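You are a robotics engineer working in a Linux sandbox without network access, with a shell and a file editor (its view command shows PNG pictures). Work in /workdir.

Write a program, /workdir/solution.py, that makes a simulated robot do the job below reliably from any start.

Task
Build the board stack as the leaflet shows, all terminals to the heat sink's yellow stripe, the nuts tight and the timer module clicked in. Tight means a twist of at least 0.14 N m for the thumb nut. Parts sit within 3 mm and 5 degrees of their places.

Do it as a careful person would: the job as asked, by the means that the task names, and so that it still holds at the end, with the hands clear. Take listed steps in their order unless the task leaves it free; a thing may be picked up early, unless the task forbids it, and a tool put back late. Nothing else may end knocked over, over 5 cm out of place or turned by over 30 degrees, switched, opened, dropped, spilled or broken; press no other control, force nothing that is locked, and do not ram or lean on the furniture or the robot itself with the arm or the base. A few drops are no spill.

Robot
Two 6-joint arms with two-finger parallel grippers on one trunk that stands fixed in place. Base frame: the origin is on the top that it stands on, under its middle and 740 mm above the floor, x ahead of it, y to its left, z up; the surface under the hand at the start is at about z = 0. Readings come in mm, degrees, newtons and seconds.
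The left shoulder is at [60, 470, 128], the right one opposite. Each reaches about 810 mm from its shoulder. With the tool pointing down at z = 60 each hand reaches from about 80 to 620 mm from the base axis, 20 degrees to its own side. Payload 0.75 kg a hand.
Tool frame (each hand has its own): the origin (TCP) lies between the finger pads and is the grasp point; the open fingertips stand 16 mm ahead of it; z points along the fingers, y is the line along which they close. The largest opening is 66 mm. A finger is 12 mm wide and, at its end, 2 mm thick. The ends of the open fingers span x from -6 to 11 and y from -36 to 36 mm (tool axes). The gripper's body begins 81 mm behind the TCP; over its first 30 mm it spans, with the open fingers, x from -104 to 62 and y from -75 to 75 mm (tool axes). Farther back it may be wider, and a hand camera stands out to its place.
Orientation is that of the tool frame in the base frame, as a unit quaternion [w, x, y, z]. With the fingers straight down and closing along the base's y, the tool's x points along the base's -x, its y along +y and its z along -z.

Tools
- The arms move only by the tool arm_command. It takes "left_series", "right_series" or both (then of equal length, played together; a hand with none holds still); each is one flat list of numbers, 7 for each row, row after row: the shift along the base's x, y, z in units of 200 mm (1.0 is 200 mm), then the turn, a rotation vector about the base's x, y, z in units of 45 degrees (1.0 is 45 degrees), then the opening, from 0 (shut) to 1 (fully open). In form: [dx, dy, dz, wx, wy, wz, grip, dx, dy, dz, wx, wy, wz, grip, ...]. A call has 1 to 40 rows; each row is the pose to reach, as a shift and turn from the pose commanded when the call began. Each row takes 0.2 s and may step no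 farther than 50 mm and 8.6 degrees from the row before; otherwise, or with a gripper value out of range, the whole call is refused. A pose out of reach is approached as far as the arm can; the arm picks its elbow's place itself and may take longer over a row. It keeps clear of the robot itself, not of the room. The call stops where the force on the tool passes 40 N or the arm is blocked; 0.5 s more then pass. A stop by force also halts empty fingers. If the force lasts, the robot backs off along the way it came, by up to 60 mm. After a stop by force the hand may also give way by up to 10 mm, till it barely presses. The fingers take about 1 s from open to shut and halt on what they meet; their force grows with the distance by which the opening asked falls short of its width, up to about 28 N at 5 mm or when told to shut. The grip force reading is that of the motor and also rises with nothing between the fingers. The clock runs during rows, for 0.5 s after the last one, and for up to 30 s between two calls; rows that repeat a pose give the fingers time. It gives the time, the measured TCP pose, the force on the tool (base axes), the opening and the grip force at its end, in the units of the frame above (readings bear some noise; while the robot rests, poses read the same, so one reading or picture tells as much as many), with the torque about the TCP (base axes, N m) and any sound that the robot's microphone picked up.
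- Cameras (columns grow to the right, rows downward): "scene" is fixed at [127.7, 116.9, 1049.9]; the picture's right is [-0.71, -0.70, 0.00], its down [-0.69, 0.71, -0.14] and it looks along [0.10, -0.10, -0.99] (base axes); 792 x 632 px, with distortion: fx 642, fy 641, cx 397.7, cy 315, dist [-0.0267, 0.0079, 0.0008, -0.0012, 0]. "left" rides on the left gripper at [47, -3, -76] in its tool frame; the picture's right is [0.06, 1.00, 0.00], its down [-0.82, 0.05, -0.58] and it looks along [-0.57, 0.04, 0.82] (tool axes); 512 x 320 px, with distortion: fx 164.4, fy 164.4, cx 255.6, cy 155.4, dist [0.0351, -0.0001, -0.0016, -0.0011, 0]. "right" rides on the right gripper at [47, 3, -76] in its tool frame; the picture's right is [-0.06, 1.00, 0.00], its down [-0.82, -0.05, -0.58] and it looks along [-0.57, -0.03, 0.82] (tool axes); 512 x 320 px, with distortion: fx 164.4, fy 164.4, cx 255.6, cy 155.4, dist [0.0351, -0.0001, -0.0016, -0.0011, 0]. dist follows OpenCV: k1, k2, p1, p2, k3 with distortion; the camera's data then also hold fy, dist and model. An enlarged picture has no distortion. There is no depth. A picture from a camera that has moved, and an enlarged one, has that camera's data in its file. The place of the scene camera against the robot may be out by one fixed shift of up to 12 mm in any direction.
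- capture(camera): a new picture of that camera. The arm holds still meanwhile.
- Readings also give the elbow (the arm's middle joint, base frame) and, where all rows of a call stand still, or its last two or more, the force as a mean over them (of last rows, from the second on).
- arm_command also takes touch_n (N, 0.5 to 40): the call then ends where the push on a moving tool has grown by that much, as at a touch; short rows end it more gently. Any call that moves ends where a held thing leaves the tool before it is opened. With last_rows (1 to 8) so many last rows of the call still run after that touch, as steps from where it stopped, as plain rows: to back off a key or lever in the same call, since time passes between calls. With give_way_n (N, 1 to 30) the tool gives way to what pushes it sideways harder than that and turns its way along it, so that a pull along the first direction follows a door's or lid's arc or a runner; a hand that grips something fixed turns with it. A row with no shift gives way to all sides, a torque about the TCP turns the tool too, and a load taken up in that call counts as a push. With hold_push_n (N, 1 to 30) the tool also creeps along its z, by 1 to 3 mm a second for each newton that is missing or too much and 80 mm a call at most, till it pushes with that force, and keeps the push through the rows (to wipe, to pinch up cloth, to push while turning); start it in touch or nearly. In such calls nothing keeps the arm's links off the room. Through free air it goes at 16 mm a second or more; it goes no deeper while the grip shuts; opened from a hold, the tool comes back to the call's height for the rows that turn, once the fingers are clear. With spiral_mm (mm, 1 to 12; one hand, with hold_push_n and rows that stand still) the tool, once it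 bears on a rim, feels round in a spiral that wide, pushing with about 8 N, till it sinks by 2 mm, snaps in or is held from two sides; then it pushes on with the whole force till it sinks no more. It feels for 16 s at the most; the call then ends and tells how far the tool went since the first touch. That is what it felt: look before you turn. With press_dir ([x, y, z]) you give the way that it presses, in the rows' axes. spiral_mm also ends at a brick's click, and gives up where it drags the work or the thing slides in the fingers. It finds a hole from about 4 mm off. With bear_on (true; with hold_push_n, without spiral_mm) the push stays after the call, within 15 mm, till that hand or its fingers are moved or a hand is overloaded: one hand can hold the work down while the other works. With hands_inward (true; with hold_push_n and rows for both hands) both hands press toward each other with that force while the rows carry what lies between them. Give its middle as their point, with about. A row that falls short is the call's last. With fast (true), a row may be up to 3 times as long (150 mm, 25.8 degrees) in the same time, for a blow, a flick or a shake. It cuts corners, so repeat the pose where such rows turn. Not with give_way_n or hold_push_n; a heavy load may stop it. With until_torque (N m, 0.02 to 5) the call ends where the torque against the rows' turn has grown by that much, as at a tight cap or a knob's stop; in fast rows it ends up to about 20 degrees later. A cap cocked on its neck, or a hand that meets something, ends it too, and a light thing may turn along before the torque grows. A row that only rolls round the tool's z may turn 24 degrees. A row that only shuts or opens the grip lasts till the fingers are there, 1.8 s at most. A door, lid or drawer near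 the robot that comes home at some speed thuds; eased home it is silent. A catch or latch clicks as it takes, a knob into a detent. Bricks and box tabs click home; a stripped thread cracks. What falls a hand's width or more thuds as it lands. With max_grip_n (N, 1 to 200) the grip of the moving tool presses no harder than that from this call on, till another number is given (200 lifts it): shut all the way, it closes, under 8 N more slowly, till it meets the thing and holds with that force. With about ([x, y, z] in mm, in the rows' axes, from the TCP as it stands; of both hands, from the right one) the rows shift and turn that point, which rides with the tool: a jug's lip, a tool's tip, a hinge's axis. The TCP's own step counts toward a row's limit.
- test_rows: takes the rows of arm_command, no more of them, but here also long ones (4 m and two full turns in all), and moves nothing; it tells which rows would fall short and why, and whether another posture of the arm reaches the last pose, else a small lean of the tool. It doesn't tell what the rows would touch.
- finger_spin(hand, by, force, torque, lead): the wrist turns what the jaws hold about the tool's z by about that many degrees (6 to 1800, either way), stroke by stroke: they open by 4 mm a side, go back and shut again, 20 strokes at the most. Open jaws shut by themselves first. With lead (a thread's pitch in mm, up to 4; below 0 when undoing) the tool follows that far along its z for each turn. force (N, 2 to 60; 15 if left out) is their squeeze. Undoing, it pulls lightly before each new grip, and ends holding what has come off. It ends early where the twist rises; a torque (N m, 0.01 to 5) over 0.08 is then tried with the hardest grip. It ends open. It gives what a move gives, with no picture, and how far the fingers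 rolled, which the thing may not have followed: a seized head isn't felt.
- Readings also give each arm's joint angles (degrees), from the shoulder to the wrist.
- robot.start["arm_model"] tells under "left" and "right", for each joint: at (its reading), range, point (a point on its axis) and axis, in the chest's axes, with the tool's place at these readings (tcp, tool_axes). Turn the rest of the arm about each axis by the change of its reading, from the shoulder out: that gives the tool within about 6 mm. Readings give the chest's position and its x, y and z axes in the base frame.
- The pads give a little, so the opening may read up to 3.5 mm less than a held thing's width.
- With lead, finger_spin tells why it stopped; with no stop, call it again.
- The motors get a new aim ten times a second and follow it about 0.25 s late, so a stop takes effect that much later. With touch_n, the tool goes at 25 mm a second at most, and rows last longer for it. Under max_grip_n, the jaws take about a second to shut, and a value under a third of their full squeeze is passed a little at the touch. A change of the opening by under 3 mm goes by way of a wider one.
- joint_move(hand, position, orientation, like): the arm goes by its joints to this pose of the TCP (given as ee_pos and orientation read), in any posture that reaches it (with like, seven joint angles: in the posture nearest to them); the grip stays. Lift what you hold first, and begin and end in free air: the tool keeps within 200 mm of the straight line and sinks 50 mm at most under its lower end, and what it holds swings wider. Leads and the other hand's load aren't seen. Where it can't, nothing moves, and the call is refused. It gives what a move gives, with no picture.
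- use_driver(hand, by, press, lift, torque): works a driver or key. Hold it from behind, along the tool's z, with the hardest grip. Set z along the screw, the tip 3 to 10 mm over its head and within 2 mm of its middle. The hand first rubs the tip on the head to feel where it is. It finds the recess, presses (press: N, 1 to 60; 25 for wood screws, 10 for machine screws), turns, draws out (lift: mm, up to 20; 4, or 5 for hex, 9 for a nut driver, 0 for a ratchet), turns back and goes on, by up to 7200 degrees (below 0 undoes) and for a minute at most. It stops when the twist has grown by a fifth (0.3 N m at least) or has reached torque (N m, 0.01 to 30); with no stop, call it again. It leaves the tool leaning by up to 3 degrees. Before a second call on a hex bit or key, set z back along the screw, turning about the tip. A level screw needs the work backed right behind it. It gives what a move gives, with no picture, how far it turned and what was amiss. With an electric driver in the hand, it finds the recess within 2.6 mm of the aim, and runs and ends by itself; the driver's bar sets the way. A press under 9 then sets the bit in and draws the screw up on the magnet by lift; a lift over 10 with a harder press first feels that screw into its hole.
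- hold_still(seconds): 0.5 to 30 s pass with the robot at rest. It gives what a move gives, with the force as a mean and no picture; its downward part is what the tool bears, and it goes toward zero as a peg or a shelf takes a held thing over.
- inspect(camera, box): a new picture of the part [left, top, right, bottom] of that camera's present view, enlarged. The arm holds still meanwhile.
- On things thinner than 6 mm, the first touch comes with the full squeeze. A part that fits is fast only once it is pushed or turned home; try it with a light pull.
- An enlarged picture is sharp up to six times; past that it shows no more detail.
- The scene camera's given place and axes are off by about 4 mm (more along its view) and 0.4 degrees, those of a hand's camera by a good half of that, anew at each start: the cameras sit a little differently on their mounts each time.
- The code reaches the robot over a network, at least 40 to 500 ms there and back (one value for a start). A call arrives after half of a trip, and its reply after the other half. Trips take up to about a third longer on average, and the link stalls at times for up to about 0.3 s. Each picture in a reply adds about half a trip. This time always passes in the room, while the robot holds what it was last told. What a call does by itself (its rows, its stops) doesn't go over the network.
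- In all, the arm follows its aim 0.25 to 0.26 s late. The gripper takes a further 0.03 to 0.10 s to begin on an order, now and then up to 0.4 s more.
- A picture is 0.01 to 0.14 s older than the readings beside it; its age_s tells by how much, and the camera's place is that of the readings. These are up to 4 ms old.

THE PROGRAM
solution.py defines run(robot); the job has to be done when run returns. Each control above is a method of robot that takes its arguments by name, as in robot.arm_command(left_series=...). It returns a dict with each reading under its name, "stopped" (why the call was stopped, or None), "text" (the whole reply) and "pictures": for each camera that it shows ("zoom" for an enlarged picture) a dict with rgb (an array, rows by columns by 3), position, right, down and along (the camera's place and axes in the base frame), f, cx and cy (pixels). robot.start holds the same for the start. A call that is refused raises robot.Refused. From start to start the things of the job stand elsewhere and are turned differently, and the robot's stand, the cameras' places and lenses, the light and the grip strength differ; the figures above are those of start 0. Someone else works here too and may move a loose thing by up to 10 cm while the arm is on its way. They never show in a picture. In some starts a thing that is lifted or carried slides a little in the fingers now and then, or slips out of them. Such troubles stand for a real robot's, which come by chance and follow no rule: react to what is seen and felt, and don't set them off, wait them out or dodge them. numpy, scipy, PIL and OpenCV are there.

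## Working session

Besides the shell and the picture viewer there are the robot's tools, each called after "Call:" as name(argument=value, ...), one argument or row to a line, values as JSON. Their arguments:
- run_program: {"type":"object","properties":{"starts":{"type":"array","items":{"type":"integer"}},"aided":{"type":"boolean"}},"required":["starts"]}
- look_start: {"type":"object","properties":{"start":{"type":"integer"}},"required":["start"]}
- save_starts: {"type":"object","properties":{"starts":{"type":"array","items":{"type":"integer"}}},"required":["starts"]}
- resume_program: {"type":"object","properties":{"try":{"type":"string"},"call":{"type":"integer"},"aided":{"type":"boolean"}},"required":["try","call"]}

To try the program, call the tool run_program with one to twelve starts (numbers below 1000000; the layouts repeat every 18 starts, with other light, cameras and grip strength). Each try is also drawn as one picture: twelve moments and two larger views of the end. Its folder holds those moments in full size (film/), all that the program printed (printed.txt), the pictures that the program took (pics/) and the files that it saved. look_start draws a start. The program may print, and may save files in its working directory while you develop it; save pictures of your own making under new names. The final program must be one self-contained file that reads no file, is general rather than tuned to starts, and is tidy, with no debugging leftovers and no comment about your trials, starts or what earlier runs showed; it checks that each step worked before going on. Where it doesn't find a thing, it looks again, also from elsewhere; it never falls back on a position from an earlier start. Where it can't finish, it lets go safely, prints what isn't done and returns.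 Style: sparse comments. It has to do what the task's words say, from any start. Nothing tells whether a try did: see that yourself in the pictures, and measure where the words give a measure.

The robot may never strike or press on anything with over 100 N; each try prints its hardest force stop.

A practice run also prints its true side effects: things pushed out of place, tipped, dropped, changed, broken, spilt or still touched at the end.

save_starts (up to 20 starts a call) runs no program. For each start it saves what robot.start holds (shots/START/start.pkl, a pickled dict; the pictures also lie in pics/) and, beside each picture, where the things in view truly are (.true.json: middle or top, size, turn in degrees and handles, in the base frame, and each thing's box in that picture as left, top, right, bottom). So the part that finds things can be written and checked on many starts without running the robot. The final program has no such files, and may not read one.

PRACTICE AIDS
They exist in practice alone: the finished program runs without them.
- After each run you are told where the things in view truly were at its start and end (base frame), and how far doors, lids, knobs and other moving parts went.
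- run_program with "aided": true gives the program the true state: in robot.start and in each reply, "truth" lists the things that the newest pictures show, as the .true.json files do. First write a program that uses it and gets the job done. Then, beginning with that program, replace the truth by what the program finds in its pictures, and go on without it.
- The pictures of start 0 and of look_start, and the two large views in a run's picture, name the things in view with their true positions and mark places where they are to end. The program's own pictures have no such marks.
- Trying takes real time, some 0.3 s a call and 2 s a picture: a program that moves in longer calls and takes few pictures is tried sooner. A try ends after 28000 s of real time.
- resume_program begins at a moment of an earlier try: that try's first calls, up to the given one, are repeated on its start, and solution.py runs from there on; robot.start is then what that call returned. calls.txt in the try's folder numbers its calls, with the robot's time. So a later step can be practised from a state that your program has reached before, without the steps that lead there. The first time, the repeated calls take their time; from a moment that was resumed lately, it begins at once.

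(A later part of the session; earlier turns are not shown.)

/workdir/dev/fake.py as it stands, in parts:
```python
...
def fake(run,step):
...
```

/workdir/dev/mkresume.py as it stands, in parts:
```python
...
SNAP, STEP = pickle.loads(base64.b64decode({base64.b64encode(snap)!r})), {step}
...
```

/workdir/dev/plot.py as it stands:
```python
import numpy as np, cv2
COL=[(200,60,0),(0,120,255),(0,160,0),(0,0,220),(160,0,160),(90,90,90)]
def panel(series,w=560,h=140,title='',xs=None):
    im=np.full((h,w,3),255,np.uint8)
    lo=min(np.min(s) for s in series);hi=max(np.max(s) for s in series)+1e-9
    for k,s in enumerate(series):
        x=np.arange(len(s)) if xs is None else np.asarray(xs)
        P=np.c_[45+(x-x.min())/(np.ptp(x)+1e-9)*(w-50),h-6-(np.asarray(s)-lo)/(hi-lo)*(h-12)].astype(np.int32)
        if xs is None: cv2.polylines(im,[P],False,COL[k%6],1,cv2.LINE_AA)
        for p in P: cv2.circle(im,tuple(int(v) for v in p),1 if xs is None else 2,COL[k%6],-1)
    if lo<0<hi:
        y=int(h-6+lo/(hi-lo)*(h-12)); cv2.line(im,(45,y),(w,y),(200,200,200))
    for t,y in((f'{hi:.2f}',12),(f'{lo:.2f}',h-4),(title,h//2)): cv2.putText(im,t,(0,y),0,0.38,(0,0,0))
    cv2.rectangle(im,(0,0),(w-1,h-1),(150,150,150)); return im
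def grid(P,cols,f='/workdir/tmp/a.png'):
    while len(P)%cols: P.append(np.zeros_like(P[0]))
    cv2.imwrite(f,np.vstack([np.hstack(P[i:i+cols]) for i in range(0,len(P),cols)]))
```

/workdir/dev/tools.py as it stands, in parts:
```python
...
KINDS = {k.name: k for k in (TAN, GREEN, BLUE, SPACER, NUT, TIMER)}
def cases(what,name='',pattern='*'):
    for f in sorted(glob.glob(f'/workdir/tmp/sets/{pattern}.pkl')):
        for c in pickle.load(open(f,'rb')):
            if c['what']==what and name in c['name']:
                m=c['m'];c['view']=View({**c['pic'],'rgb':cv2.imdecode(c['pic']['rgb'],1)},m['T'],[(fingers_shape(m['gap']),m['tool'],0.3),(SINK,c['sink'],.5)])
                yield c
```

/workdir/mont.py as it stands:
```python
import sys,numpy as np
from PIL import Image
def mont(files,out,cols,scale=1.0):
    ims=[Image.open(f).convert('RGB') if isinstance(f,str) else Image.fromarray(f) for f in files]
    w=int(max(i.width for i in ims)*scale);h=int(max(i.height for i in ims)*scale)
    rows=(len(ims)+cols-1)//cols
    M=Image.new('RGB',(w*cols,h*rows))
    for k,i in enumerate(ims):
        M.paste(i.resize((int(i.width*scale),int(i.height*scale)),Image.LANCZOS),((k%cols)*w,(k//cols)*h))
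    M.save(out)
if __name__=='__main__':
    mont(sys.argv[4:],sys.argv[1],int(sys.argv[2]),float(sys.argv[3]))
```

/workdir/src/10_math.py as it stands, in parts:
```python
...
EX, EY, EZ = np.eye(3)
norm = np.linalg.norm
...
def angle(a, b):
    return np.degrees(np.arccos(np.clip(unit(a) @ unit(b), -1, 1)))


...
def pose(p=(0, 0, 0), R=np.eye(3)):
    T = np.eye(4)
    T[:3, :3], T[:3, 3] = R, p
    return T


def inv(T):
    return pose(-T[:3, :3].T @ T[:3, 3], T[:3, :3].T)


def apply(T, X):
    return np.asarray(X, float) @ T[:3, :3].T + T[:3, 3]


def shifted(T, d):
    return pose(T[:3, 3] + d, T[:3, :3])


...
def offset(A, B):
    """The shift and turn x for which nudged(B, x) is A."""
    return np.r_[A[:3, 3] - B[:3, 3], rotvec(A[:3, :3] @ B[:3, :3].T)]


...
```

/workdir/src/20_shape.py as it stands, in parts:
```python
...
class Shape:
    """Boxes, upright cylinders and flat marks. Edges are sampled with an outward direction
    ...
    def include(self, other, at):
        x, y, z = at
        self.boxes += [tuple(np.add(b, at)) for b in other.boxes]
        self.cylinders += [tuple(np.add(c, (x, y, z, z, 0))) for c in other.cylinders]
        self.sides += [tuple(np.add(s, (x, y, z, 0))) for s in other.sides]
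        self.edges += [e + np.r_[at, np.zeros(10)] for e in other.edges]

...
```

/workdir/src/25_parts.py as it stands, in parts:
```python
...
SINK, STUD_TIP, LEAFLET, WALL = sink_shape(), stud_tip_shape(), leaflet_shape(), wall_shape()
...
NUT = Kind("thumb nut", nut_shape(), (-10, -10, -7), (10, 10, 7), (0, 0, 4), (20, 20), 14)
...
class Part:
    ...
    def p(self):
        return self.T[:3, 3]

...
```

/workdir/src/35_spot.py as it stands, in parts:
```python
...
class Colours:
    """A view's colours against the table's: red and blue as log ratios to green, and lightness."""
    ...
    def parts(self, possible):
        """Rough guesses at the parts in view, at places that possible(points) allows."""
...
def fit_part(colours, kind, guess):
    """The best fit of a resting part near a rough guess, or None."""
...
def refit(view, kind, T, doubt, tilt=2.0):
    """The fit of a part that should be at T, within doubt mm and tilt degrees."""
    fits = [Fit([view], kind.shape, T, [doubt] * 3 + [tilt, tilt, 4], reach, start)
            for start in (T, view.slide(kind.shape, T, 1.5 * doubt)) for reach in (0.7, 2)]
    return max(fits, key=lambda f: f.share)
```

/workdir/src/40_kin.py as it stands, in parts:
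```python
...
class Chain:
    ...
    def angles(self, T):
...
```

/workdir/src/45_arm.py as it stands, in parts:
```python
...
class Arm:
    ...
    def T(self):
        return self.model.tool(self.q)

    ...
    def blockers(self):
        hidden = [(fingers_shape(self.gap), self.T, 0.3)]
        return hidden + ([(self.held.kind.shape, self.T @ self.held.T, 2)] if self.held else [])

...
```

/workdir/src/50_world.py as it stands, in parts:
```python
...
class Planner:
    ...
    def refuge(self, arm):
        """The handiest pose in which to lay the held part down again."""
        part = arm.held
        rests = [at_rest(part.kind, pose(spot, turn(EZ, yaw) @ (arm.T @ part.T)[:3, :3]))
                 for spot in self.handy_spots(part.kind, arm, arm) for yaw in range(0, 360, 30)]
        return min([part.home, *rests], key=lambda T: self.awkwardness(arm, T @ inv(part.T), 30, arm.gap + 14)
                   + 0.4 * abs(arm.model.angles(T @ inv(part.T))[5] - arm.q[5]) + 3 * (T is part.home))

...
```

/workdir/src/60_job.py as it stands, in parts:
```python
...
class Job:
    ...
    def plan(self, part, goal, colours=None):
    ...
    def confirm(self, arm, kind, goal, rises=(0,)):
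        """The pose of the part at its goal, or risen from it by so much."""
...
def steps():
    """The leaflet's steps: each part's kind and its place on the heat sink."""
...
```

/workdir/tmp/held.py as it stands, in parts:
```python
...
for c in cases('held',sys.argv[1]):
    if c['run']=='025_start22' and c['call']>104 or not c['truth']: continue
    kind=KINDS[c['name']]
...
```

```bash
cd /workdir; cat dev/hooks.py dev/exp1.py dev/mkresume.py dev/fake.py dev/digest.py build.sh; cat dev/tools.py
```

```text
# ================================================================ DEV ONLY
import pickle, time, os
np.set_printoptions(precision=2, suppress=True, linewidth=220)
LOG = []
CLOCK = [0.0]
LINES = []
def say(*a):
    LINES.append(f"{CLOCK[0]:6.1f} c{len(LOG)-1} " + " ".join(f"{x:.2f}" if isinstance(x, float) else str(x) for x in a))
def deg(x): return np.r_[x[:3], np.degrees(x[3:])]
class Spy:
    def __init__(s, robot):
        s.robot, s.start, s.Refused = robot, robot.start, robot.Refused
        LOG.append(('start', {}, robot.start))
    def __getattr__(s, name):
        def call(**k):
            if CLOCK[0] > 1650 and not hasattr(Spy, 'late'):
                Spy.late = True
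                raise Lost('dev time limit')
            r = getattr(s.robot, name)(**k)
            LOG.append((name, k, r))
            if 't' in r: CLOCK[0] = r['t']
            if r.get('stopped'): say('STOPPED', name, r['stopped'])
            if any('out of reach' in key for key in r): say('STOPPED short', [v for key, v in r.items() if 'out of reach' in key])
            for l in r['text'].split('\n'):
                if l.startswith(('sound', 'heard')): say('SOUND', l)
            return r
        return call
VIEWS = []
def wrap_method(cls, name, after):
    if not hasattr(cls, name): return
    old = getattr(cls, name)
    def new(self, *a, **k):
        r = old(self, *a, **k)
        after(self, r, *a, **k)
        return r
    setattr(cls, name, new)
def _looked(arm, view, *a, **k):
    view.call = len(LOG) - 1
    VIEWS.append(dict(call=view.call, hand=arm.hand, T=view.T, tool=arm.T, gap=arm.gap, table=arm.table, held=arm.held and (arm.held.kind.name, arm.held.T.copy()), q=arm.q))
wrap_method(Arm, 'look', _looked)
wrap_method(Calibration, 'learn', lambda m, r, q, fit, sink: say('sink', fit.share, fit.count, 'off', deg(offset(fit.T, sink)), 'res', deg(offset(m.sightings[-1][1], m.tool(q)))))
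wrap_method(Arm, 'find_fingers', lambda a, r: say('fingers', a.hand, r, a.mount[:3, 3] - a.stated_mount[:3, 3]))
wrap_method(Arm, 'settle', lambda a, r, goal, *x, **k: say('  settle', deg(offset(a.T, goal)).round(1), 'elbow', int(np.degrees(a.q[2]))))
wrap_method(Arm, 'glide', lambda a, r, goal, *x, **k: say('  glide', deg(offset(a.T, goal)).round(1), 'F', a.reply[a.hand + '_ft_force'], 'gap', a.gap))
wrap_method(Job, 'move', lambda j, r, arm, goal, *x, **k: say('  move', arm.hand, goal[:3, 3].round(), deg(offset(arm.T, goal))))
def finish(job):
    state = dict(arms=[(a.model.x, a.model.sightings, a.mount, a.table) for a in job.arms], sink=job.world and job.world.sink, leaflet=job.world and job.world.leaflet)
    pickle.dump((LOG, VIEWS, state), open('log.pkl', 'wb'))
    open('say.txt', 'w').write('\n'.join(LINES) + '\n')
def tr(r):
    return ' '.join(f"{t['name'][:3]}{t['centre']}t{t.get('tilt')}" for t in r.get('truth', []))
def near_truth(p):
    for n, k, r in LOG[::-1][:3]:
        th = r.get('truth') or []
        if th:
            t = min(th, key=lambda t: norm(np.array(t['centre']) - p))
            return f"TRUTH {t['name']} {t['centre']} yaw {t['yaw']} tilt {t.get('tilt')}"
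    return ''
def P(T): return f"{T[:3, 3].round(1)} yaw {heading(T[:3, 0]):.1f} tilt {angle(T[:3, 2], EZ):.1f}"
FITS = []
LASTFIT = []
def shares():
    s = ' '.join(LASTFIT); LASTFIT.clear(); return s
_refit, _fit_part = refit, fit_part
def refit(view, kind, T, *a, **k):
    f = _refit(view, kind, T, *a, **k)
    FITS.append((getattr(view, 'call', 0), kind.name, f.T, f.share))
    LASTFIT.append(f'{f.share:.2f}/{f.count}')
    return f
def fit_part(c, kind, T, *a, **k):
    f = _fit_part(c, kind, T, *a, **k)
    FITS.append((getattr(c.view, 'call', 0), kind.name, f.T if f else T, f.share if f else 0))
    say('  fit_part', kind.name, *((f.share, f.count, P(f.T)) if f else ('NONE', P(T))), near_truth(T[:3, 3]))
    return f
wrap_method(Job, 'plan', lambda j, m, part, *a: say('  plan', part.kind.name, part.p.round(), m.arm.hand, float(m.cost), 'stopover' * m.stopover, 'leans', int(angle(m.pick[:3, 2], -EZ)), int(angle(m.put[:3, 2], -EZ)), m.put[:3, 3].round()))
wrap_method(Arm, 'grip', lambda a, r, g, *x, **k: say('  grip', float(g), '->', a.gap, a.reply[a.hand + '_gripper_force']))
wrap_method(Job, 'prepare', lambda j, r: say('PREPARED', P(j.world.sink), 'leaflet', P(j.world.leaflet), *[f'{p.kind.name[:3]}{p.p[:2].round()}' for p in j.world.parts]))
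wrap_method(World, 'take_in', lambda w, r, c: say('  saw', *[f'{p.kind.name[:3]}{p.p[:2].round()}' for p in r]))
wrap_method(Job, 'scene_view', lambda j, r: say('SCENE'))
wrap_method(Job, 'pinpoint', lambda j, r, arm, kind, goal: say('  pinpoint', deg(offset(r, goal))))
wrap_method(Job, 'check_hold', lambda j, r, arm: say('  held', arm.held.p, 'tilt', angle(arm.held.T[:3, 2], -EZ), 'z', float((arm.T @ arm.held.T)[2, 3]), shares()[:40]))
wrap_method(Job, 'confirm', lambda j, r, arm, kind, goal, *a: say('  confirmed', deg(offset(r, goal)), shares()))
wrap_method(Job, 'examine', lambda j, r, arm, part, *a: say('  examined', P(part.T), shares(), near_truth(part.p)))
wrap_method(Arm, 'bend', lambda a, r: say('BEND', np.degrees(a.q)))
wrap_method(Arm, 'spin', lambda a, r, plan, **k: say('  roll', a.T[:3, 3], 'Tz', a.reply[a.hand + '_ft_torque'][2], 'gap', a.gap, near_truth(a.T[:3, 3] - 10 * EZ)))
_twist = Wrench.twist
def twist(w):
    arm = w.arm; n = len(LOG); r = _twist(w)
    say('  twist', float(r), [x[2][arm.hand + '_ft_torque'][2] for x in LOG[n:]], LOG[-2][2][arm.hand + '_gripper_force'], LOG[-2][2][arm.hand + '_finger_gap'])
    return r
Wrench.twist = twist
wrap_method(Wrench, 'sweep', lambda w, r, plan, **k: len(plan) > 3 and say('  sweep', len(plan), (inv(w.arm.T) @ w.axis)[:3, 3].round(1), int(heading((inv(w.axis) @ w.arm.T)[:3, 0])), 'Tz', w.arm.torque, 'gap', w.arm.gap, near_truth(w.arm.T[:3, 3] - 10 * EZ)))
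_recover = Job.recover
def recover(self, trouble, *a, **k):
    say('TROUBLE', repr(trouble), shares())
    return _recover(self, trouble, *a, **k)
Job.recover = recover
KINDS = {k.name: k for k in (TAN, GREEN, BLUE, SPACER, NUT, TIMER)}
SNAPS = {}
def snapshot(job):
    w = job.world
    return pickle.dumps(dict(arms=[(a.model.x, a.model.sightings, a.mount, a.stated_mount, a.table, a.sent, a.opening, {k: v for k, v in a.lens.items() if k != 'rgb'}, a.chain.__dict__) for a in job.arms], sink=w.sink, leaflet=w.leaflet, base=w.base, bare=np.packbits(w.bare),
        parts=[(p.kind.name, p.T, p.fitted) for p in w.parts], busy=job.busy and job.busy.hand))
_install = Job.install
def install(self, kind, at):
    n = list(steps()).index((kind, at))
    SNAPS[n] = (len(LOG) - 1, snapshot(self))
    say('STEP', n, kind.name, at)
    _install(self, kind, at)
    say('DONE', n, kind.name)
Job.install = install
def finish(job):
    state = dict(arms=[(a.model.x, a.model.sightings, a.mount, a.table) for a in job.arms], sink=job.world and job.world.sink, leaflet=job.world and job.world.leaflet, fits=FITS, snaps=SNAPS)
    pickle.dump((LOG, VIEWS, state), open('log.pkl', 'wb'))
    open('say.txt', 'w').write('\n'.join(LINES) + '\n')
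def run(robot):
    import traceback
    resumed = 'restore' in globals()
    job = restore(Spy(robot)) if resumed else Job(Spy(robot))
    todo = list(steps())[STEP if resumed else 0:][:globals().get('COUNT', 16)]
    try:
        try:
            if not resumed: job.prepare()
            while todo:
                job.install(*todo[0])
                del todo[0]
                if CLOCK[0] > 1800: raise Lost('dev time limit')
        except (Trouble, Lost) as e:
            say('FAILED', repr(e)); print('FAILED', repr(e), len(todo))
        job.withdraw(not todo)
    except Exception as e:
        say(traceback.format_exc()[-1200:])
        print(repr(e))
    finally:
        finish(job)
import sys,pickle,base64
run,step=sys.argv[1],int(sys.argv[2])
LOG,V,st=pickle.load(open(f'/workdir/runs/{run}/log.pkl','rb'))
call,snap=st['snaps'][step]
print('resume at call',call+st.get('base',0))
open('/workdir/tmp/snap.py','w').write(f'''
import base64
SNAP, STEP = pickle.loads(base64.b64decode({base64.b64encode(snap)!r})), {step}
def restore(robot):
    job = Job.__new__(Job)
    job.robot, job.arms = robot, []
    for hand, (x, sightings, mount, stated, table, sent, opening, lens, chain) in zip(HANDS, SNAP['arms']):
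        a = Arm.__new__(Arm)
        a.robot, a.hand, a.chain = robot, hand, Chain.__new__(Chain)
        a.chain.__dict__.update(chain)
        a.model = Calibration(a.chain)
        a.model.x, a.model.sightings = x, sightings
        a.model.stand, a.model.tip = a.model.ends(x)
        a.mount, a.stated_mount, a.table, a.sent, a.opening, a.held, a.slack = mount, stated, table, sent, opening, None, 0.75 * a.FRICTION
        a.lens = dict(lens, rgb=np.zeros((320, 512, 3), np.uint8))
        a.sounds = []; a.unsure = 0.2; a.note(robot.start)
        if {run < '012'}: a.sent = a.command(a.chain.angles(a.sent) + np.radians([0, -0.5, 0.5, 0, 0, 0]))
        job.arms.append(a)
    w = job.world = World(SNAP['sink'], [a.chain.shoulder for a in job.arms])
    w.leaflet, w.bare = SNAP['leaflet'], np.unpackbits(SNAP['bare'])[:len(TABLE)].astype(bool)
    for name, T, fitted in SNAP['parts']:
        p = Part(KINDS[name], T); p.fitted = fitted; w.parts.append(p)
    for kind, at in list(steps())[:STEP]:
        w.stack.include(kind.shape, at)
    job.planner = Planner(w, job.arms)
    job.busy = SNAP['busy'] and job.arms[HANDS.index(SNAP['busy'])]
    job.clicked = False; job.focus = w.sink[:3, 3]
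    return job
''')
from tools import *
import re,base64
KINDS = {k.name: k for k in (TAN, GREEN, BLUE, SPACER, NUT, TIMER)}
def fake(run,step):
    LOG,_,st=pickle.load(open(f'/workdir/runs/{run}/log.pkl','rb'))
    call,snap=st['snaps'][step]
    src=open('/workdir/dev/mkresume.py').read()
    src=src[src.index('def restore'):src.rindex("''')")].replace("{run < '012'}",'False')
    g=dict(globals());g.update(SNAP=pickle.loads(snap),STEP=step);exec(src,g)
    class R: start=[x[2] for x in LOG[:call+1] if 'left_ee_pos' in x[2]][-1]
    return g['restore'](R)
import sys,glob,re
for d in sorted(glob.glob(f'/workdir/runs/{sys.argv[1]}*')):
    L=open(d+'/say.txt').read().split('\n')
    print('==',d.split('/')[-1],'done',sum('DONE' in l for l in L),'t',[l for l in L if l.strip()][-1][:7],'tw',*[l.split('twist ')[1][:4] for l in L if ' twist ' in l],'seeks',sum('sank' in l for l in L),'snap',sum('snap' in l for l in L))
    step='';out=[]
    for l in L:
        if ' STEP ' in l: step=l.split('STEP ')[1].split()[0]
        if re.search('TROUBLE|FAILED|STOPPED|SOUND|Error',l) and not re.search('sank and bears|snap|as much as was asked|torque grew|TROUBLE None',l):
            w=l.split(None,2);m=re.sub(r"; the commanded.*|arm_command stopped |\(the readings.*|TROUBLE |'\).*|the |force on the tool passed its limit at",'',w[-1])[:80]
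            if out and out[-1][0]==(step,m): out[-1][1].append(w[1])
            else: out.append([(step,m),[w[1]]])
    for (s,m),c in out[:14]: print('  s'+s,*c[:3],f'x{len(c)}' if len(c)>3 else '',m)
#!/bin/bash
cd /workdir; cat src/[0-8]*.py "$@" > solution.py; python3 -m py_compile solution.py
import sys,glob,pickle,os
sys.path[:0]=['/workdir','/workdir/dev']
for _f in sorted(glob.glob('/workdir/src/[0-8]*.py')): exec(compile(open(_f).read(),_f,'exec'))
from mont import mont
from plot import panel,grid
np.set_printoptions(precision=2,suppress=True,linewidth=200)
def draw(view,items,up=1,text=''):
    im=cv2.resize(view.rgb,None,fx=up,fy=up,interpolation=cv2.INTER_CUBIC)
    for shape,T in items:
        _,X,uv,n,t=view.outline(shape,T)
        if not len(X): continue
        m,s=view.find_edges(uv,n,t,2.5)
        for p,mm,ss in zip(uv,m,s):
            cv2.circle(im,tuple(int(v) for v in np.round(((p+.5)*up-.5)*16)),16,(0,255,0) if ss>0.035 and abs(mm)<1 else (255,0,0),-1,cv2.LINE_AA,4)
    cv2.putText(im,text,(3,16),0,0.55,(255,255,0),1,cv2.LINE_AA)
    return im
def bundle(views,Ts,build,par,free,iters=5,reach=(6,4,3,2.5,2.5)):
    """fit shape dims and one pose per view (or per group of views)"""
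    par=dict(par);Ts=list(Ts)
    for it in range(iters):
        sh=build(par); shd=[build({**par,k:par[k]+0.01}) for k in free]
        n=len(free); A=np.eye(n)*0.01;b=np.zeros(n);back=[];res=[]
        for v,T in zip(views,Ts):
            idx,X,uv,nr,t=v.outline(sh,T); w0=reach[min(it,len(reach)-1)]
            m,s=v.find_edges(uv,nr,t,w0); P=apply(inv(v.T),X)
            g=np.c_[nr,-(nr*P[:,:2]).sum(1)/P[:,2]]*v.f/P[:,2:]@v.T[:3,:3].T
            J=np.c_[g,np.cross(X-T[:3,3],g)]; eye=apply(inv(T),v.T[:3,3])
            D=np.array([((apply(T,d.samples(eye)[idx,:3])-X)*g).sum(1)/0.01 for d in shd]).T
            w=s/(s+.08)/(1+(m/(0.45*w0))**2)**2
            H=np.linalg.inv(J.T@(w[:,None]*J)+1e-3*np.eye(6)); C=J.T@(w[:,None]*D); e=J.T@(w*m)
            A+=D.T@(w[:,None]*D)-C.T@H@C; b+=D.T@(w*m)-C.T@H@e; back.append((H,C,e)); res.append(m[s>0.035])
        d=np.linalg.solve(A,b)
        for k,x in zip(free,d): par[k]+=x
        Ts=[nudged(T,H@(e-C@d)) for T,(H,C,e) in zip(Ts,back)]
    sd=np.sqrt(np.diag(np.linalg.inv(A)))
    print('median px',round(np.median(np.abs(np.concatenate(res))),3),', '.join(f'{k}={par[k]:.2f}({s:.2f})' for k,s in zip(free,sd)))
    return par,Ts
def load(d):
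    LOG,VIEWS,state=pickle.load(open(f'/workdir/runs/{d}/log.pkl','rb'))
    V={}
    for m in VIEWS:
        v=View(LOG[m['call']][2]['pictures']['zoom'],m['T']);v.m=m;V[m['call']]=v
        v.blockers=[(fingers_shape(m['gap']),m['tool'],0.3)]
    return LOG,V,state
def bundlez(views,Ts,zs,build,par,free,iters=6,reach=(4,3,2.5,2.5,2.5),zsd=0.5):
    par=dict(par);Ts=[pose(v.at_height(v.project(T[:3,3]),z),T[:3,:3]) for v,T,z in zip(views,Ts,zs)]
    for it in range(iters):
        sh=build(par); shd=[build({**par,k:par[k]+0.01}) for k in free]
        n=len(free); A=np.eye(n)*0.01;b=np.zeros(n);back=[];res=[]
        for v,T,z in zip(views,Ts,zs):
            idx,X,uv,nr,t=v.outline(sh,T); w0=reach[min(it,len(reach)-1)]
            m,s=v.find_edges(uv,nr,t,w0); P=apply(inv(v.T),X)
            g=np.c_[nr,-(nr*P[:,:2]).sum(1)/P[:,2]]*v.f/P[:,2:]@v.T[:3,:3].T
            J=np.c_[g,np.cross(X-T[:3,3],g)]; eye=apply(inv(T),v.T[:3,3])
            D=np.array([((apply(T,d.samples(eye)[idx,:3])-X)*g).sum(1)/0.01 for d in shd]).T
            w=s/(s+.08)/(1+(m/(0.45*w0))**2)**2
            pr=np.diag([1e-3,1e-3,1/zsd**2,1/.005**2,1/.005**2,1e-1]);pull=np.r_[0,0,z-T[2,3],rotvec(swing(T[:3,2],EZ))]
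            H=np.linalg.inv(J.T@(w[:,None]*J)+pr); C=J.T@(w[:,None]*D); e=J.T@(w*m)+pr@pull
            A+=D.T@(w[:,None]*D)-C.T@H@C; b+=D.T@(w*m)-C.T@H@e; back.append((H,C,e)); res.append(m[s>0.035])
        d=np.linalg.solve(A,b)
        for k,x in zip(free,d): par[k]+=x
        Ts=[nudged(T,H@(e-C@d)) for T,(H,C,e) in zip(Ts,back)]
    sd=np.sqrt(np.diag(np.linalg.inv(A)))
    print(len(views),'median px',round(np.median(np.abs(np.concatenate(res))),3),', '.join(f'{k}={par[k]:.2f}({s:.2f})' for k,s in zip(free,sd)))
    return par,Ts
KINDS = {k.name: k for k in (TAN, GREEN, BLUE, SPACER, NUT, TIMER)}
def cases(what,name='',pattern='*'):
    for f in sorted(glob.glob(f'/workdir/tmp/sets/{pattern}.pkl')):
        for c in pickle.load(open(f,'rb')):
            if c['what']==what and name in c['name']:
                m=c['m'];c['view']=View({**c['pic'],'rgb':cv2.imdecode(c['pic']['rgb'],1)},m['T'],[(fingers_shape(m['gap']),m['tool'],0.3),(SINK,c['sink'],.5)])
                yield c
```

```bash
cd /workdir; python3 - <<'E'
s=open('dev/mkresume.py').read()
s=s.replace("job.clicked = False; job.focus = w.sink[:3, 3]","job.clicked = False; job.focus = w.sink[:3, 3]; job.last_try = None; job.searching = iter(()); w.base = SNAP.get('base', pose())")
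open('dev/mkresume.py','w').write(s)
E
cat > tmp/t1.py <<'E'
import sys,time; sys.path.insert(0,'/workdir/dev')
from fake import *
S=list(steps())
for run,step in (('025_start18',0),('025_start22',1),('025_start31',5),('025_start19',11),('025_start19',15),('025_start24',6)):
    try: job=fake(run,step)
    except Exception as e: print(run,step,repr(e)); continue
    kind,at=S[step]; goal=job.world.sink@pose(at)
    for part in [p for p in job.world.parts if p.kind is kind][:5]:
        t=time.time()
        try:
            m=job.plan(part,goal)
            print(run,step,kind.name,part.p.round(),round(part.T[2,2],2),m.arm.hand,round(m.cost,1),m.stopover,int(angle(m.pick[:3,2],-EZ)),int(angle(m.put[:3,2],-EZ)),round(time.time()-t,1))
        except Trouble as e: print(run,step,part.p,repr(e)); continue
    arm=m.arm; arm.q=arm.model.angles(shifted(m.put,60*EZ)); part.home=part.T; part.T=inv(m.pick)@part.T; arm.held=part; arm.gap=m.width
    job.world.parts.remove(part)
    t=time.time(); r=job.planner.refuge(arm); print('   refuge',r[:3,3].round(),r[2,2].round(2),round(time.time()-t,1))
E
python3 tmp/t1.py; ls tmp/sets | head -30; cat src/35_spot.py
```

```text
025_start18 0 tan board [452. 184.   9.] 1.0 left 1.5 False 0 0 0.0
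   refuge [132. -88.   2.] 1.0 0.0
025_start22 1 spacer [292. -46.  14.] 1.0 left 0.8 False 10 10 0.2
025_start22 1 spacer [136.  72.  14.] 1.0 left 0.1 False 0 0 0.0
025_start22 1 spacer [97. 11. 14.] 1.0 left 0.7 False 0 0 0.0
025_start22 1 spacer [ 76. -65.  14.] 1.0 left 1.0 False 0 0 0.0
025_start22 1 spacer [ 136. -189.   14.] 1.0 right 1.2 False 10 10 0.1
   refuge [ 420. -376.   12.] 1.0 0.0
025_start31 5 green board [ 52. 328.   9.] 1.0 left 11.3 False 10 10 0.0
   refuge [ 52. 328.   9.] 1.0 0.0
025_start19 11 thumb nut [333. -44.   9.] 1.0 left 8.3 False 0 0 0.1
025_start19 11 thumb nut [376. -92.   9.] 1.0 right 11.6 True 10 10 0.4
025_start19 11 thumb nut [ 391. -154.    9.] 1.0 right 11.5 True 10 10 0.4
025_start19 11 thumb nut [ 106. -223.    9.] 1.0 right 11.6 True 0 0 0.4
   refuge [ 388. -312.    7.] 1.0 0.0
025_start19 15 timer module [133.  31.  16.] 1.0 left 1.1 False 0 0 0.0
   refuge [372. 408.  14.] 1.0 0.0
025_start24 6 spacer [449.  19.  14.] 1.0 left 2.0 False 20 20 0.1
025_start24 6 spacer [ 526. -133.   14.] 1.0 right 12.1 True 10 10 0.6
025_start24 6 spacer [ 175. -112.   14.] 1.0 left 1.8 False 20 20 0.2
025_start24 6 spacer [ 202. -153.   14.] 1.0 left 4.4 False 30 30 0.2
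   refuge [164.  24.  12.] 1.0 0.0
025_start18.pkl
025_start19.pkl
025_start21.pkl
025_start22.pkl
025_start24.pkl
025_start25.pkl
025_start26.pkl
025_start29.pkl
025_start31.pkl
025_start32.pkl
025_start33.pkl
025_start35.pkl
# ---------------------------------------------------------------- finding things

def straightened(picture):
    K = np.array([[picture["f"], 0, picture["cx"]], [0, picture["f"], picture["cy"]], [0, 0, 1]])
    lens = K.copy()
    lens[1, 1] = picture.get("fy", picture["f"])
    dist = np.array(picture.get("dist", np.zeros(5)), float)
    return {**picture, "rgb": cv2.undistort(np.asarray(picture["rgb"]), lens, dist, None, K)}


def grid_points(xs, ys, z=0.0):
    return np.stack(np.meshgrid(xs, ys, [z]), -1).reshape(-1, 3).astype(float)


CELL, PATCH = 4, 170
TABLE = grid_points(np.arange(-140, 660, CELL), np.arange(-600, 600, CELL))


@functools.cache
def board_pattern(kind, yaw):
    """Kernels that weigh a plan view for the board's bare ends, terminals and fittings."""
    def kernel(*patches):
        X = np.vstack([grid_points(np.arange(x - w, x + w + 1), np.arange(y - h, y + h + 1)) for x, y, w, h in patches])
        X = X @ turn(EZ, yaw).T
        return (np.histogram2d(X[:, 1], X[:, 0], [np.arange(-25.5, 26) * CELL] * 2)[0] / len(X)).astype(np.float32)

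    rim = kernel((-84, 0, 5, 25), (84, 0, 5, 25), (0, 42, 60, 4), (0, -44, 60, 4))
    pattern = [(kind, kernel((-59, 0, 9, 24), (59, 0, 9, 24)) - rim), ("terminals", kernel((0, -20, 42, 5)) - rim)]
    return pattern + [(name, kernel(*[(x, 12, 9, 9) for x, f in zip(FITTINGS_X, kind.fittings) if f == name]) - rim)
                      for name in ("coil", "relay") if name in kind.fittings]


def table_colour(views):
    """The commonest light, greyish colour where the views meet the table."""
    X = grid_points(np.arange(40, 420, 6), np.arange(-420, 420, 6))
    rgb = np.vstack([v.rgb[tuple(v.project(X[v.shows(X)]).astype(int).T[::-1])] for v in views]) + 1.0
    hue = np.log(rgb[:, ::2] / rgb[:, 1:2])
    keep = (rgb[:, 1] > 0.6 * np.percentile(rgb[:, 1], 90)) & (np.abs(hue) < 0.35).all(1)
    rgb, hue = rgb[keep], hue[keep]
    centre = np.median(hue[hue[:, 0] <= np.percentile(hue[:, 0], 60)], 0)
    for _ in range(4):
        near = norm(hue - centre, axis=1) < 0.05
        centre = hue[near].mean(0)
    return np.median(rgb[near], 0)


class Blob:
    """A patch of a mask: its middle at a given height, and its size (mm) across the view."""

    def __init__(self, view, pixels, z):
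        self.pixels = pixels
        self.p = view.at_height(pixels.mean(0), z)
        ray = self.p - view.T[:3, 3]
        flat = (view.rays(pixels) * norm(ray) @ swing(EZ, unit(ray) + 1e-6))[:, :2]
        self.area = len(pixels) / view.scale(self.p) ** 2 * (unit(ray) @ view.T[:3, 2])
        self.width, self.length = np.sort(cv2.minAreaRect(flat.astype(np.float32))[1]) + 1 / view.scale(self.p)
        centre, (u, v), yaw = cv2.minAreaRect(view.at_height(pixels, z)[:, :2].astype(np.float32))
        self.footprint = pose([*centre, z], turn(EZ, yaw + 90 * (u < v)))
        self.span = max(u, v), min(u, v)
        self.whole = (pixels.min(0) > 0).all() and (pixels.max(0) < view.size - 1).all()


class Colours:
    """A view's colours against the table's: red and blue as log ratios to green, and lightness."""

    def __init__(self, view, table):
        self.view = view
        level = np.log((cv2.GaussianBlur(view.rgb.astype(np.float32), (0, 0), 0.6) / table + 0.04) / 1.04)
        level = level.astype(np.float32)
        self.red, self.blue = level[..., 0] - level[..., 1], level[..., 2] - level[..., 1]
        self.light = level.max(2)
        self.grain = float(np.clip(view.scale(view.at_height(view.size / 2, 0)), 0.4, 12))
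        red, blue, light = self.red, self.blue, self.light
        self.bare = (np.abs(red) < 0.05) & (np.abs(blue) < 0.1) & (light > -0.5)
        self.dark = (light < -0.55) & (np.hypot(red, blue) < 0.22)
        self.yellow = (blue < -0.55) & (red > 0.05) & (red < 0.42) & (light > -0.25)
        self.gleam = light - self.background(light)
        self.pale = (red - self.background(red) > 0.035) & (red < 0.17) & (np.abs(blue + 0.04) < 0.12) & (self.gleam > -0.15)

    def background(self, channel):
        size = (int(70 * self.grain) | 1,) * 2
        weight = self.bare.astype(np.float32)
        return cv2.blur(channel * weight, size) / (cv2.blur(weight, size) + 0.01)

    def share(self, mask, X):
        """Which of the points show the mask; nan where they are out of sight."""
        seen = self.view.shows(X)
        out = np.full(len(X), np.nan)
        out[seen] = mask[tuple(np.round(self.view.project(X[seen])).astype(int).T[::-1])]
        return out

    def blobs(self, mask, z, close=0.0, least=20):
        mask = mask.astype(np.uint8)
        for operation, mm in ((cv2.MORPH_OPEN, 0.8), (cv2.MORPH_CLOSE, close)):
            k = int(mm * self.grain) | 1
            mask = cv2.morphologyEx(mask, operation, cv2.getStructuringElement(cv2.MORPH_ELLIPSE, (k, k)))
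        count, labels, stats, _ = cv2.connectedComponentsWithStats(mask)
        return [Blob(self.view, np.argwhere(labels == i)[:, ::-1], z) for i in range(1, count)
                if stats[i, cv2.CC_STAT_AREA] > max(6, 0.3 * least * self.grain ** 2)]

    def on_colour(self, blob):
        """Whether the blob is ringed by strong colour, as print on a thing is."""
        ways = np.array([turn(EZ, a)[:2, 0] for a in range(0, 360, 15)])
        ring = blob.pixels[(blob.pixels @ ways.T).argmax(0)] + ways * (1 + self.view.scale(blob.p))
        return (pick_pixels(np.hypot(self.red, self.blue), ring[None]) > 0.2).mean() > 0.5

    def stripes(self):
        return [b.footprint for b in self.blobs(self.yellow | (self.blue < -0.3) & (self.red > 0.05) & (self.light > -0.1), SINK_TOP, 7)
                if 60 < b.span[0] < 125 and b.span[1] < 20]

    def boards(self, possible):
        """Where each board's pattern of colours fits best, with how well it does."""
        red, blue, light = self.red, self.blue, self.light
        green = (red < -0.12) & (blue < -0.12) & (light > -1.2)
        masks = {TAN: ((red > 0.11) & (red < 0.36) & (blue < -0.1) & (blue > -0.55) & (light > -0.6), 8),
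                 GREEN: (green, 8), BLUE: ((blue > 0.2) & (red < 0) & (light > -0.5), 10), "terminals": (green, 16),
                 "coil": ((red > 0.16) & (light < -0.1), 19), "relay": ((red > 0.03) & (red < 0.2) & (blue < -0.05) & (light > -0.3), 21)}
        seen = TABLE[self.view.shows(TABLE + 10 * EZ)]
        if not len(seen):
            return []
        xs, ys = (np.arange(a - 20, b + 21, CELL) for a, b in zip(seen.min(0)[:2], seen.max(0)[:2]))
        X = grid_points(xs, ys)
        layers = {name: np.nan_to_num(self.share(mask, X + z * EZ)).reshape(len(ys), -1).astype(np.float32)
                  for name, (mask, z) in masks.items()}
        allowed, found = possible(X + 10 * EZ), []
        for kind in (TAN, GREEN, BLUE):
            if min(layers[kind].sum(), layers["terminals"].sum()) < 12:
                continue
            scores = []
            for yaw in range(0, 360, 10):
                ends, terminals, *fittings = (np.maximum(cv2.filter2D(layers[name], -1, kernel, borderType=0), 0)
                                              for name, kernel in board_pattern(kind, yaw))
                scores.append(((ends + 0.02) * terminals * np.mean(fittings, 0)).ravel() ** (1 / 3) * allowed)
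            yaw, at = np.unravel_index(np.argmax(scores), np.shape(scores))
            found.append((scores[yaw][at], Part(kind, pose(X[at] + 9 * EZ, turn(EZ, 10 * yaw)))))
        return sorted(found, key=lambda f: -f[0])

    def parts(self, possible):
        """Rough guesses at the parts in view, at places that possible(points) allows."""
        red, blue, light = self.red, self.blue, self.light
        found, covered = [], np.zeros(red.shape, np.uint8)
        for score, part in self.boards(possible):
            if score > 0.3 and all(norm(part.p - other.p) > 55 for other in found):
                found.append(part)
                hull = self.view.project(apply(part.T, part.kind.hull * (1.05, 1.1, 1)))
                cv2.fillConvexPoly(covered, cv2.convexHull(hull.astype(np.int32)), 1)
        brass = (blue < -0.36) & (red > 0.1) & (red < 0.45) & (light > -0.95)
        for kind, mask, area, length, width in ((TIMER, (red > 0.47) & (light > -0.45), (260, 1150), 48, 15),
                                                (NUT, brass, (130, 520), 31, 11),
                                                (SPACER, self.pale, (45, 430), 36, 7)):
            for b in self.blobs(mask, kind.foot + 2, 5 if kind is SPACER else 1.5, area[0]):
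                u, v = b.pixels.T
                if not (area[0] < b.area < area[1] and b.length < length and b.width > width and b.whole):
                    continue
                if covered[v, u].mean() > 0.6 or not possible(b.p[None])[0]:
                    continue
                if kind is SPACER and (np.percentile(self.gleam[v, u], 90) < 0.1 or self.on_colour(b)):
                    continue
                found.append(Part(kind, pose(b.p)))
                cv2.fillConvexPoly(covered, cv2.convexHull(b.pixels.astype(np.int32)), 1)
        return found


def fit_sink(view, guess, doubt):
    """The best fit of the heat sink within about doubt mm of the guess."""
    spread, fits = np.repeat((doubt, doubt / 6), 3), []
    for up, x, y, z in sorted(itertools.product((0, -1, 1), repeat=4), key=norm)[:int(1.6 * doubt)]:
        start = nudged(guess, np.array([0, 0, up / 4, x / 700, y / 700, z / 600]) * doubt)
        fit = Fit([view], SINK, guess, spread, 1 + doubt / 10, view.slide(SINK, start, 1.3 * doubt))
        fits.append(Fit([view], SINK, guess, 5 * spread, 1 + doubt / 30, fit.T))
        if fits[-1].share > 0.8:
            break
    return max(fits, key=lambda f: f.share)


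def find_sink(colours):
    """The heat sink's pose, by the best fit to a yellow stripe in view, or None."""
    guesses = [stripe @ pose(R=turn(EZ, flip)) @ pose((0, 33.3, -SINK_TOP))
               for stripe in colours.stripes() for flip in (0, 180)]
    fit = max((fit_sink(colours.view, guess, 15) for guess in guesses), key=lambda f: f.count, default=None)
    if fit and fit.share > 0.55:
        return pose(colours.view.at_height(colours.view.project(fit.T[:3, 3]), 0), turn(EZ, heading(fit.T[:3, 0])))
    return None


def find_leaflet(all_colours, sink):
    """The pose of the leaflet: where a sheet's outline best parts pale from not pale."""
    lean = turn(EY, LEAFLET_LEAN)
    along, up = np.linspace(-200, 200, 21), np.linspace(10, 110, 6)
    inside = np.array([(0, y, 9) for y in along] + [(0, s * 202, z) for z in up for s in (-1, 1)]) @ lean.T
    outside = inside + np.array([(-14, 0, -8)] * len(along) + [(0, s * 20, 0) for _ in up for s in (-1, 1)])
    sheets = [c.pale & (c.light > 0.05) for c in all_colours]

    def best(middle, reach, step, yaws):
        feet = middle + grid_points(*[np.arange(-reach, reach + 1, step)] * 2)
        scores = np.zeros((len(yaws), len(feet)))
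        for (i, yaw), (c, sheet) in itertools.product(enumerate(yaws), zip(all_colours, sheets)):
            a, b = (c.share(sheet, (feet[:, None] + X @ turn(EZ, yaw).T).reshape(-1, 3)) for X in (inside, outside))
            scores[i] += np.nan_to_num(a - b).reshape(len(feet), -1).sum(1)
        i, k = np.nonzero(scores >= scores.max() - 1)
        return feet[k].mean(0), yaws[i].mean()

    foot, yaw = best(sink[:3, 3] + 200 * EX, 130, 13, np.arange(-15, 16, 5))
    foot, yaw = best(foot, 12, 4, yaw + np.arange(-4, 5, 2))
    return pose(foot, turn(EZ, yaw) @ lean)


def resting_poses(kind, guess):
    """Groups of ways that a part may lie at a rough guess, the likely ones first."""
    def turned(R, z, yaws):
        return [pose((*guess[:2, 3], z), turn(EZ, yaw) @ R) for yaw in yaws]

    if kind.is_board:
        tilts = [(EZ, 0, 2), (EZ, 0, 16)] + [(a, s * d, 11) for a, d in ((EX, 17), (EY, 8), (EX + EY, 8), (EX - EY, 8))
                                             for s in (-1, 1)]
        return [[T for axis, tilt, z in tilts for T in turned(turn(axis, tilt), z, [heading(guess[:3, 0]) + yaw])]
                for yaw in (0, 7, -7, 180)] + [
            [T for axis, tilt in ((EX, 30), (EY, 15), (EY, 25), (EX + EY, 15), (EX - EY, 15)) for s in (-1, 1)
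             for T in turned(turn(axis, s * tilt), 28, [heading(guess[:3, 0])])]]
    if kind is SPACER:
        return [turned(np.eye(3), 12, [0]) + turned(np.eye(3), 18, [0]),
                [T for z in (6, 12) for T in turned(turn(EY, 90), z, range(0, 180, 20))]]
    if kind is NUT:
        return [turned(np.eye(3), 9, [0]) + turned(turn(EY, 180), 9, [0]),
                [T for tilt in (50, 90) for T in turned(turn(EY, tilt), 10, range(0, 360, 24))]]
    sides = ((EX, 90, 10.5), (EX, -90, 10.5), (EY, 90, 13), (EY, -90, 13), (EX, 180, 14))
    return [turned(np.eye(3), 14, range(0, 360, 20)),
            [T for axis, tilt, z in sides for T in turned(turn(axis, tilt), z, range(0, 360, 30))]]


def mark_shows(colours, T):
    """Whether the timer's yellow mark is where this pose puts it."""
    X = np.array([(x, -9, 14.2) for x in (-3, 0, 3)] + [(x, -11, z) for x in (-2, 2) for z in (-2, 4, 10)])
    eye = apply(inv(T), colours.view.T[:3, 3])
    X = X[(unit(eye - X) * ([EZ] * 3 + [-EY] * 6)).sum(1) > 0.25]
    seen = colours.share((colours.blue < -0.5) & (colours.red < 0.45), apply(T, X)) if len(X) else np.zeros(0)
    if np.isfinite(seen).any():
        return np.nanmean(seen) > 0.6
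    return np.nansum(colours.share(colours.yellow, apply(T, TIMER.hull * 0.8))) < 2


def fit_part(colours, kind, guess):
    """The best fit of a resting part near a rough guess, or None."""
    view, best = colours.view, None
    spread, reaches = ((15, 15, 10, 12, 12, 10), [5]) if kind.is_board else ((8, 8, 4, 1, 1, 20), [2, 0.6])
    for poses in resting_poses(kind, guess):
        for T in poses:
            T = pose(view.at_height(view.project(guess[:3, 3]), T[2, 3]), T[:3, :3])
            start = view.slide(kind.shape, T, 9)
            for reach in reaches:
                fit = Fit([view], kind.shape, T, spread, reach, start)
                if fit.share > 0.4:
                    fit = Fit([view], kind.shape, T, spread, reach / 2, fit.T)
                if (best and fit.share <= best.share) or apply(fit.T, kind.hull)[:, 2].min() < -3 - 6 * (kind is not SPACER):
                    continue
                if kind is not TIMER or mark_shows(colours, fit.T):
                    best = fit
        if best and best.share > 0.75:
            break
    return best if best and best.share > 0.55 and best.count > 25 else None


def refit(view, kind, T, doubt, tilt=2.0):
    """The fit of a part that should be at T, within doubt mm and tilt degrees."""
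    fits = [Fit([view], kind.shape, T, [doubt] * 3 + [tilt, tilt, 4], reach, start)
            for start in (T, view.slide(kind.shape, T, 1.5 * doubt)) for reach in (0.7, 2)]
    return max(fits, key=lambda f: f.share)
```

```bash
cd /workdir; cat dev/mkset.py; cat tmp/held.py
```

```text
import sys,re; sys.path.insert(0,'/workdir/dev')
from tools import *
for d in sorted(glob.glob(f'/workdir/runs/{sys.argv[1]}*')):
    run=d.split('/')[-1];LOG,VIEWS,st=pickle.load(open(d+'/log.pkl','rb'));L=open(d+'/say.txt').read().split('\n');out=[]
    for m in VIEWS:
        c=m['call'];F=[f for f in st['fits'] if f[0]==c]
        if not F: continue
        ls=' '.join(l for l in L if f' c{c} ' in l)
        what='held' if ' held ' in ls or 'does not sit' in ls else 'exam' if ' saw' in ls else 'pin' if 'pinpoint' in ls else 'confirm'
        f=max(F,key=lambda f:f[3]);pic=dict(LOG[c][2]['pictures']['zoom']);pic['rgb']=cv2.imencode('.webp',np.asarray(pic['rgb']),[cv2.IMWRITE_WEBP_QUALITY,101])[1]
        name='stacking board' if 'board' in f[1] else f[1]
        th=[t for t in LOG[c][2].get('truth',[]) if t['name']==name and norm(t['centre']-f[2][:3,3])<30]
        out.append(dict(run=run,call=c,what=what,pic=pic,m=m,sink=st['sink'],name=f[1],T=f[2],share=f[3],truth=th and min(th,key=lambda t:norm(t['centre']-f[2][:3,3]))))
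    os.makedirs('/workdir/tmp/sets',exist_ok=True);pickle.dump(out,open(f'/workdir/tmp/sets/{run}.pkl','wb'))
import sys; sys.path.insert(0,'dev')
from tools import *
rng=np.random.default_rng(0)
class A:
    def look(s,p): return s.v
class J: pass
S={}
for c in cases('held',sys.argv[1]):
    if c['run']=='025_start22' and c['call']>104 or not c['truth']: continue
    kind=KINDS[c['name']]
    for swing_ in (0,rng.choice([-25,-12,12,25])):
        a=A();a.T=c['m']['tool'];a.v=c['view'];pv=pose(apply(c['m']['held'][1],kind.grip))
        a.held=Part(kind,pv@pose(R=turn(EY,swing_))@inv(pv)@c['m']['held'][1]);j=J();j.world=J();j.world.sink=c['sink']
        try:
            Job.check_hold(j,a);T=a.T@a.held.T;t=angle(T[:3,2],EZ);f=Fit([a.v],kind.shape,T,[1]*6,0.3)
            tt=c['truth'].get('tilt') or 0
            if kind is SPACER: t,tt=min(t,180-t),min(tt,180-tt)
            e=abs(t-tt);s=f.share
        except Trouble: e,s=99,0
        S.setdefault((swing_!=0,c['T'][2,3]>100),[]).append((e,s))
        if e>3 or s<0.7: print(c['run'],c['call'],swing_,round(e,1),round(s,2),c['truth']['centre'],c['truth'].get('tilt'))
for k,v in S.items(): print(k,len(v),np.percentile(np.array(v)[:,0],[50,90,100]),np.percentile(np.array(v)[:,1],[0,5,50]))
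```

```bash
cd /workdir; cat > tmp/ex.py <<'E'
import sys; sys.path.insert(0,'dev')
from tools import *
rng=np.random.default_rng(0)
R={True:[],False:[]}
for c in cases('exam',sys.argv[1]):
    kind=KINDS[c['name']]
    col=Colours(c['view'],c['m']['table'])
    f=fit_part(col,kind,shifted(c['T'],np.r_[rng.normal(0,2,2),0]))
    g=refit(c['view'],kind,c['T'],3,0.4)
    s=f.share if f else 0
    R[bool(c['truth'])].append((s,g.share))
    if bool(c['truth'])!=(s>0.7) or (f and c['truth'] and abs(min(angle(f.T[:3,2],EZ),180-angle(f.T[:3,2],EZ))-min(c['truth'].get('tilt') or 0,180-(c['truth'].get('tilt') or 0)))>15): print(c['run'],c['call'],bool(c['truth']),round(s,2),round(g.share,2),round(c['share'],2),c['T'][:3,3].round(),f and round(angle(f.T[:3,2],EZ)),c['truth'] and c['truth'].get('tilt'))
for k,v in R.items():
    if v: print(k,len(v),np.percentile(v,[0,5,50,95,100],axis=0).T)
E
time python3 tmp/ex.py spacer
cat > tmp/cf.py <<'E'
import sys; sys.path.insert(0,'dev')
from tools import *
# confirm on studs: true ones, and one level higher (empty) 
S=list(steps())
class A:
    def look(s,p,b): s.v.blockers=[s.v.blockers[0],*b]; return s.v
class J: pass
R={}
for name in ('spacer','nut'):
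  for c in cases('confirm',name):
    kind=KINDS[c['name']]
    at=apply(inv(c['sink']),c['T'][:3,3])
    n=min(range(16),key=lambda i:norm(np.array(S[i][1])-at)+99*(S[i][0] is not kind))
    j=J();j.world=J();j.world.sink=c['sink'];j.world.stack=Shape()
    for k,a in S[:n]: j.world.stack.include(k.shape,a)
    a=A();a.v=c['view']
    tests=[('true',kind,S[n][1],(6,0) if kind is NUT else (0,))]
    if n in (1,3,6,8,11,13): tests.append(('empty',kind,S[n+1][1],(6,) if kind is NUT else (0,)))
    if n<5: tests.append(('above',kind,S[n+5][1],(0,)))
    if n<10: tests.append(('nonut',NUT,S[11+(n-1)%5][1],(6,)))
    for what,k,p,rises in tests:
        goal=c['sink']@pose(p)
        v=a.look(None,[(SINK,c['sink'],0),(j.world.stack,c['sink'],-.5)])
        f=max((refit(v,k,shifted(goal,r*EZ),2) for r in rises),key=lambda f:f.share)
        try: Job.confirm(j,a,k,goal,rises); ok=1
        except Trouble: ok=0
        R.setdefault((name,what),[]).append((f.share,f.count,ok))
        if ok!=(what=='true'): print(c['run'],c['call'],name,what,round(f.share,2),f.count,offset(f.T,goal)[:3])
for k,v in R.items(): print(k,len(v),np.percentile(v,[0,5,50,95,100],axis=0).T.round(2).tolist())
E
time python3 tmp/cf.py
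```

```text
True 160 [[0.77 0.89 0.96 1.   1.  ]
 [0.77 0.9  0.96 1.   1.  ]]
False 5 [[0.   0.   0.   0.   0.  ]
 [0.   0.   0.   0.29 0.31]]
025_start18 72 spacer nonut 0.73 48 [-1.34  2.28  5.75]
025_start18 201 spacer nonut 0.6 42 [-0.11 -0.19  6.12]
025_start19 129 spacer nonut 0.62 30 [-0.24  1.36  6.7 ]
025_start24 67 spacer empty 0.69 11 [-0.17 -0.32 -0.03]
025_start24 67 spacer nonut 0.7 49 [-1.33  0.88  5.52]
025_start25 72 spacer empty 0.8 8 [-1.33 -0.39  0.14]
025_start25 132 spacer nonut 0.67 41 [-2.11  2.41  6.21]
025_start26 96 spacer nonut 0.69 46 [-0.49 -0.36  6.21]
025_start29 65 spacer empty 1.0 8 [-1.11  0.08  0.22]
025_start29 111 spacer nonut 0.64 28 [ 2.73 -0.2   6.67]
025_start31 65 spacer empty 0.77 10 [-0.33  0.78 -0.26]
025_start31 108 spacer empty 1.0 9 [-0.27  1.72  0.1 ]
025_start32 109 spacer empty 0.78 7 [-1.55  0.5   0.5 ]
025_start32 191 spacer nonut 0.66 40 [-0.05  0.23  6.47]
025_start33 65 spacer nonut 0.66 41 [-1.73  1.11  5.86]
025_start33 84 spacer nonut 0.66 29 [ 0.36 -1.63  6.61]
025_start33 104 spacer empty 0.85 11 [-0.35  1.09 -0.43]
025_start33 172 spacer empty 1.0 6 [-0.27  0.71  0.21]
025_start35 66 spacer empty 0.91 10 [-0.57 -0.33 -0.08]
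025_start35 108 spacer above 0.61 22 [ 2.02  0.92 -0.36]
025_start25 464 nut true 0.29 30 [ 1.96 -0.1   0.18]
025_start25 466 nut true 0.34 35 [-2.26  1.31  0.05]
025_start25 468 nut true 0.38 40 [-0.06 -1.59  5.43]
025_start25 470 nut true 0.28 29 [0.36 0.2  6.15]
('spacer', 'true') 78 [[0.78, 0.82, 0.9, 0.97, 1.0], [32.0, 36.7, 64.0, 70.15, 72.0], [1.0, 1.0, 1.0, 1.0, 1.0]]
('spacer', 'empty') 39 [[0.0, 0.0, 0.0, 1.0, 1.0], [0.0, 0.0, 0.0, 11.0, 15.0], [0.0, 0.0, 0.0, 1.0, 1.0]]
('spacer', 'above') 42 [[0.31, 0.31, 0.4, 0.52, 0.61], [15.0, 18.15, 26.0, 36.0, 41.0], [0.0, 0.0, 0.0, 0.0, 1.0]]
('spacer', 'nonut') 78 [[0.0, 0.23, 0.42, 0.66, 0.73], [0.0, 8.55, 29.0, 45.15, 50.0], [0.0, 0.0, 0.0, 1.0, 1.0]]
('nut', 'true') 100 [[0.28, 0.96, 0.99, 1.0, 1.0], [29.0, 99.95, 103.0, 104.0, 105.0], [0.0, 1.0, 1.0, 1.0, 1.0]]
('nut', 'empty') 51 [[0.0, 0.0, 0.0, 0.4, 0.5], [0.0, 0.0, 0.0, 7.0, 9.0], [0.0, 0.0, 0.0, 0.0, 0.0]]
real	0m26.284s
user	0m26.124s
sys	0m0.272s

real	0m42.442s
user	0m42.419s
sys	0m0.147s
```

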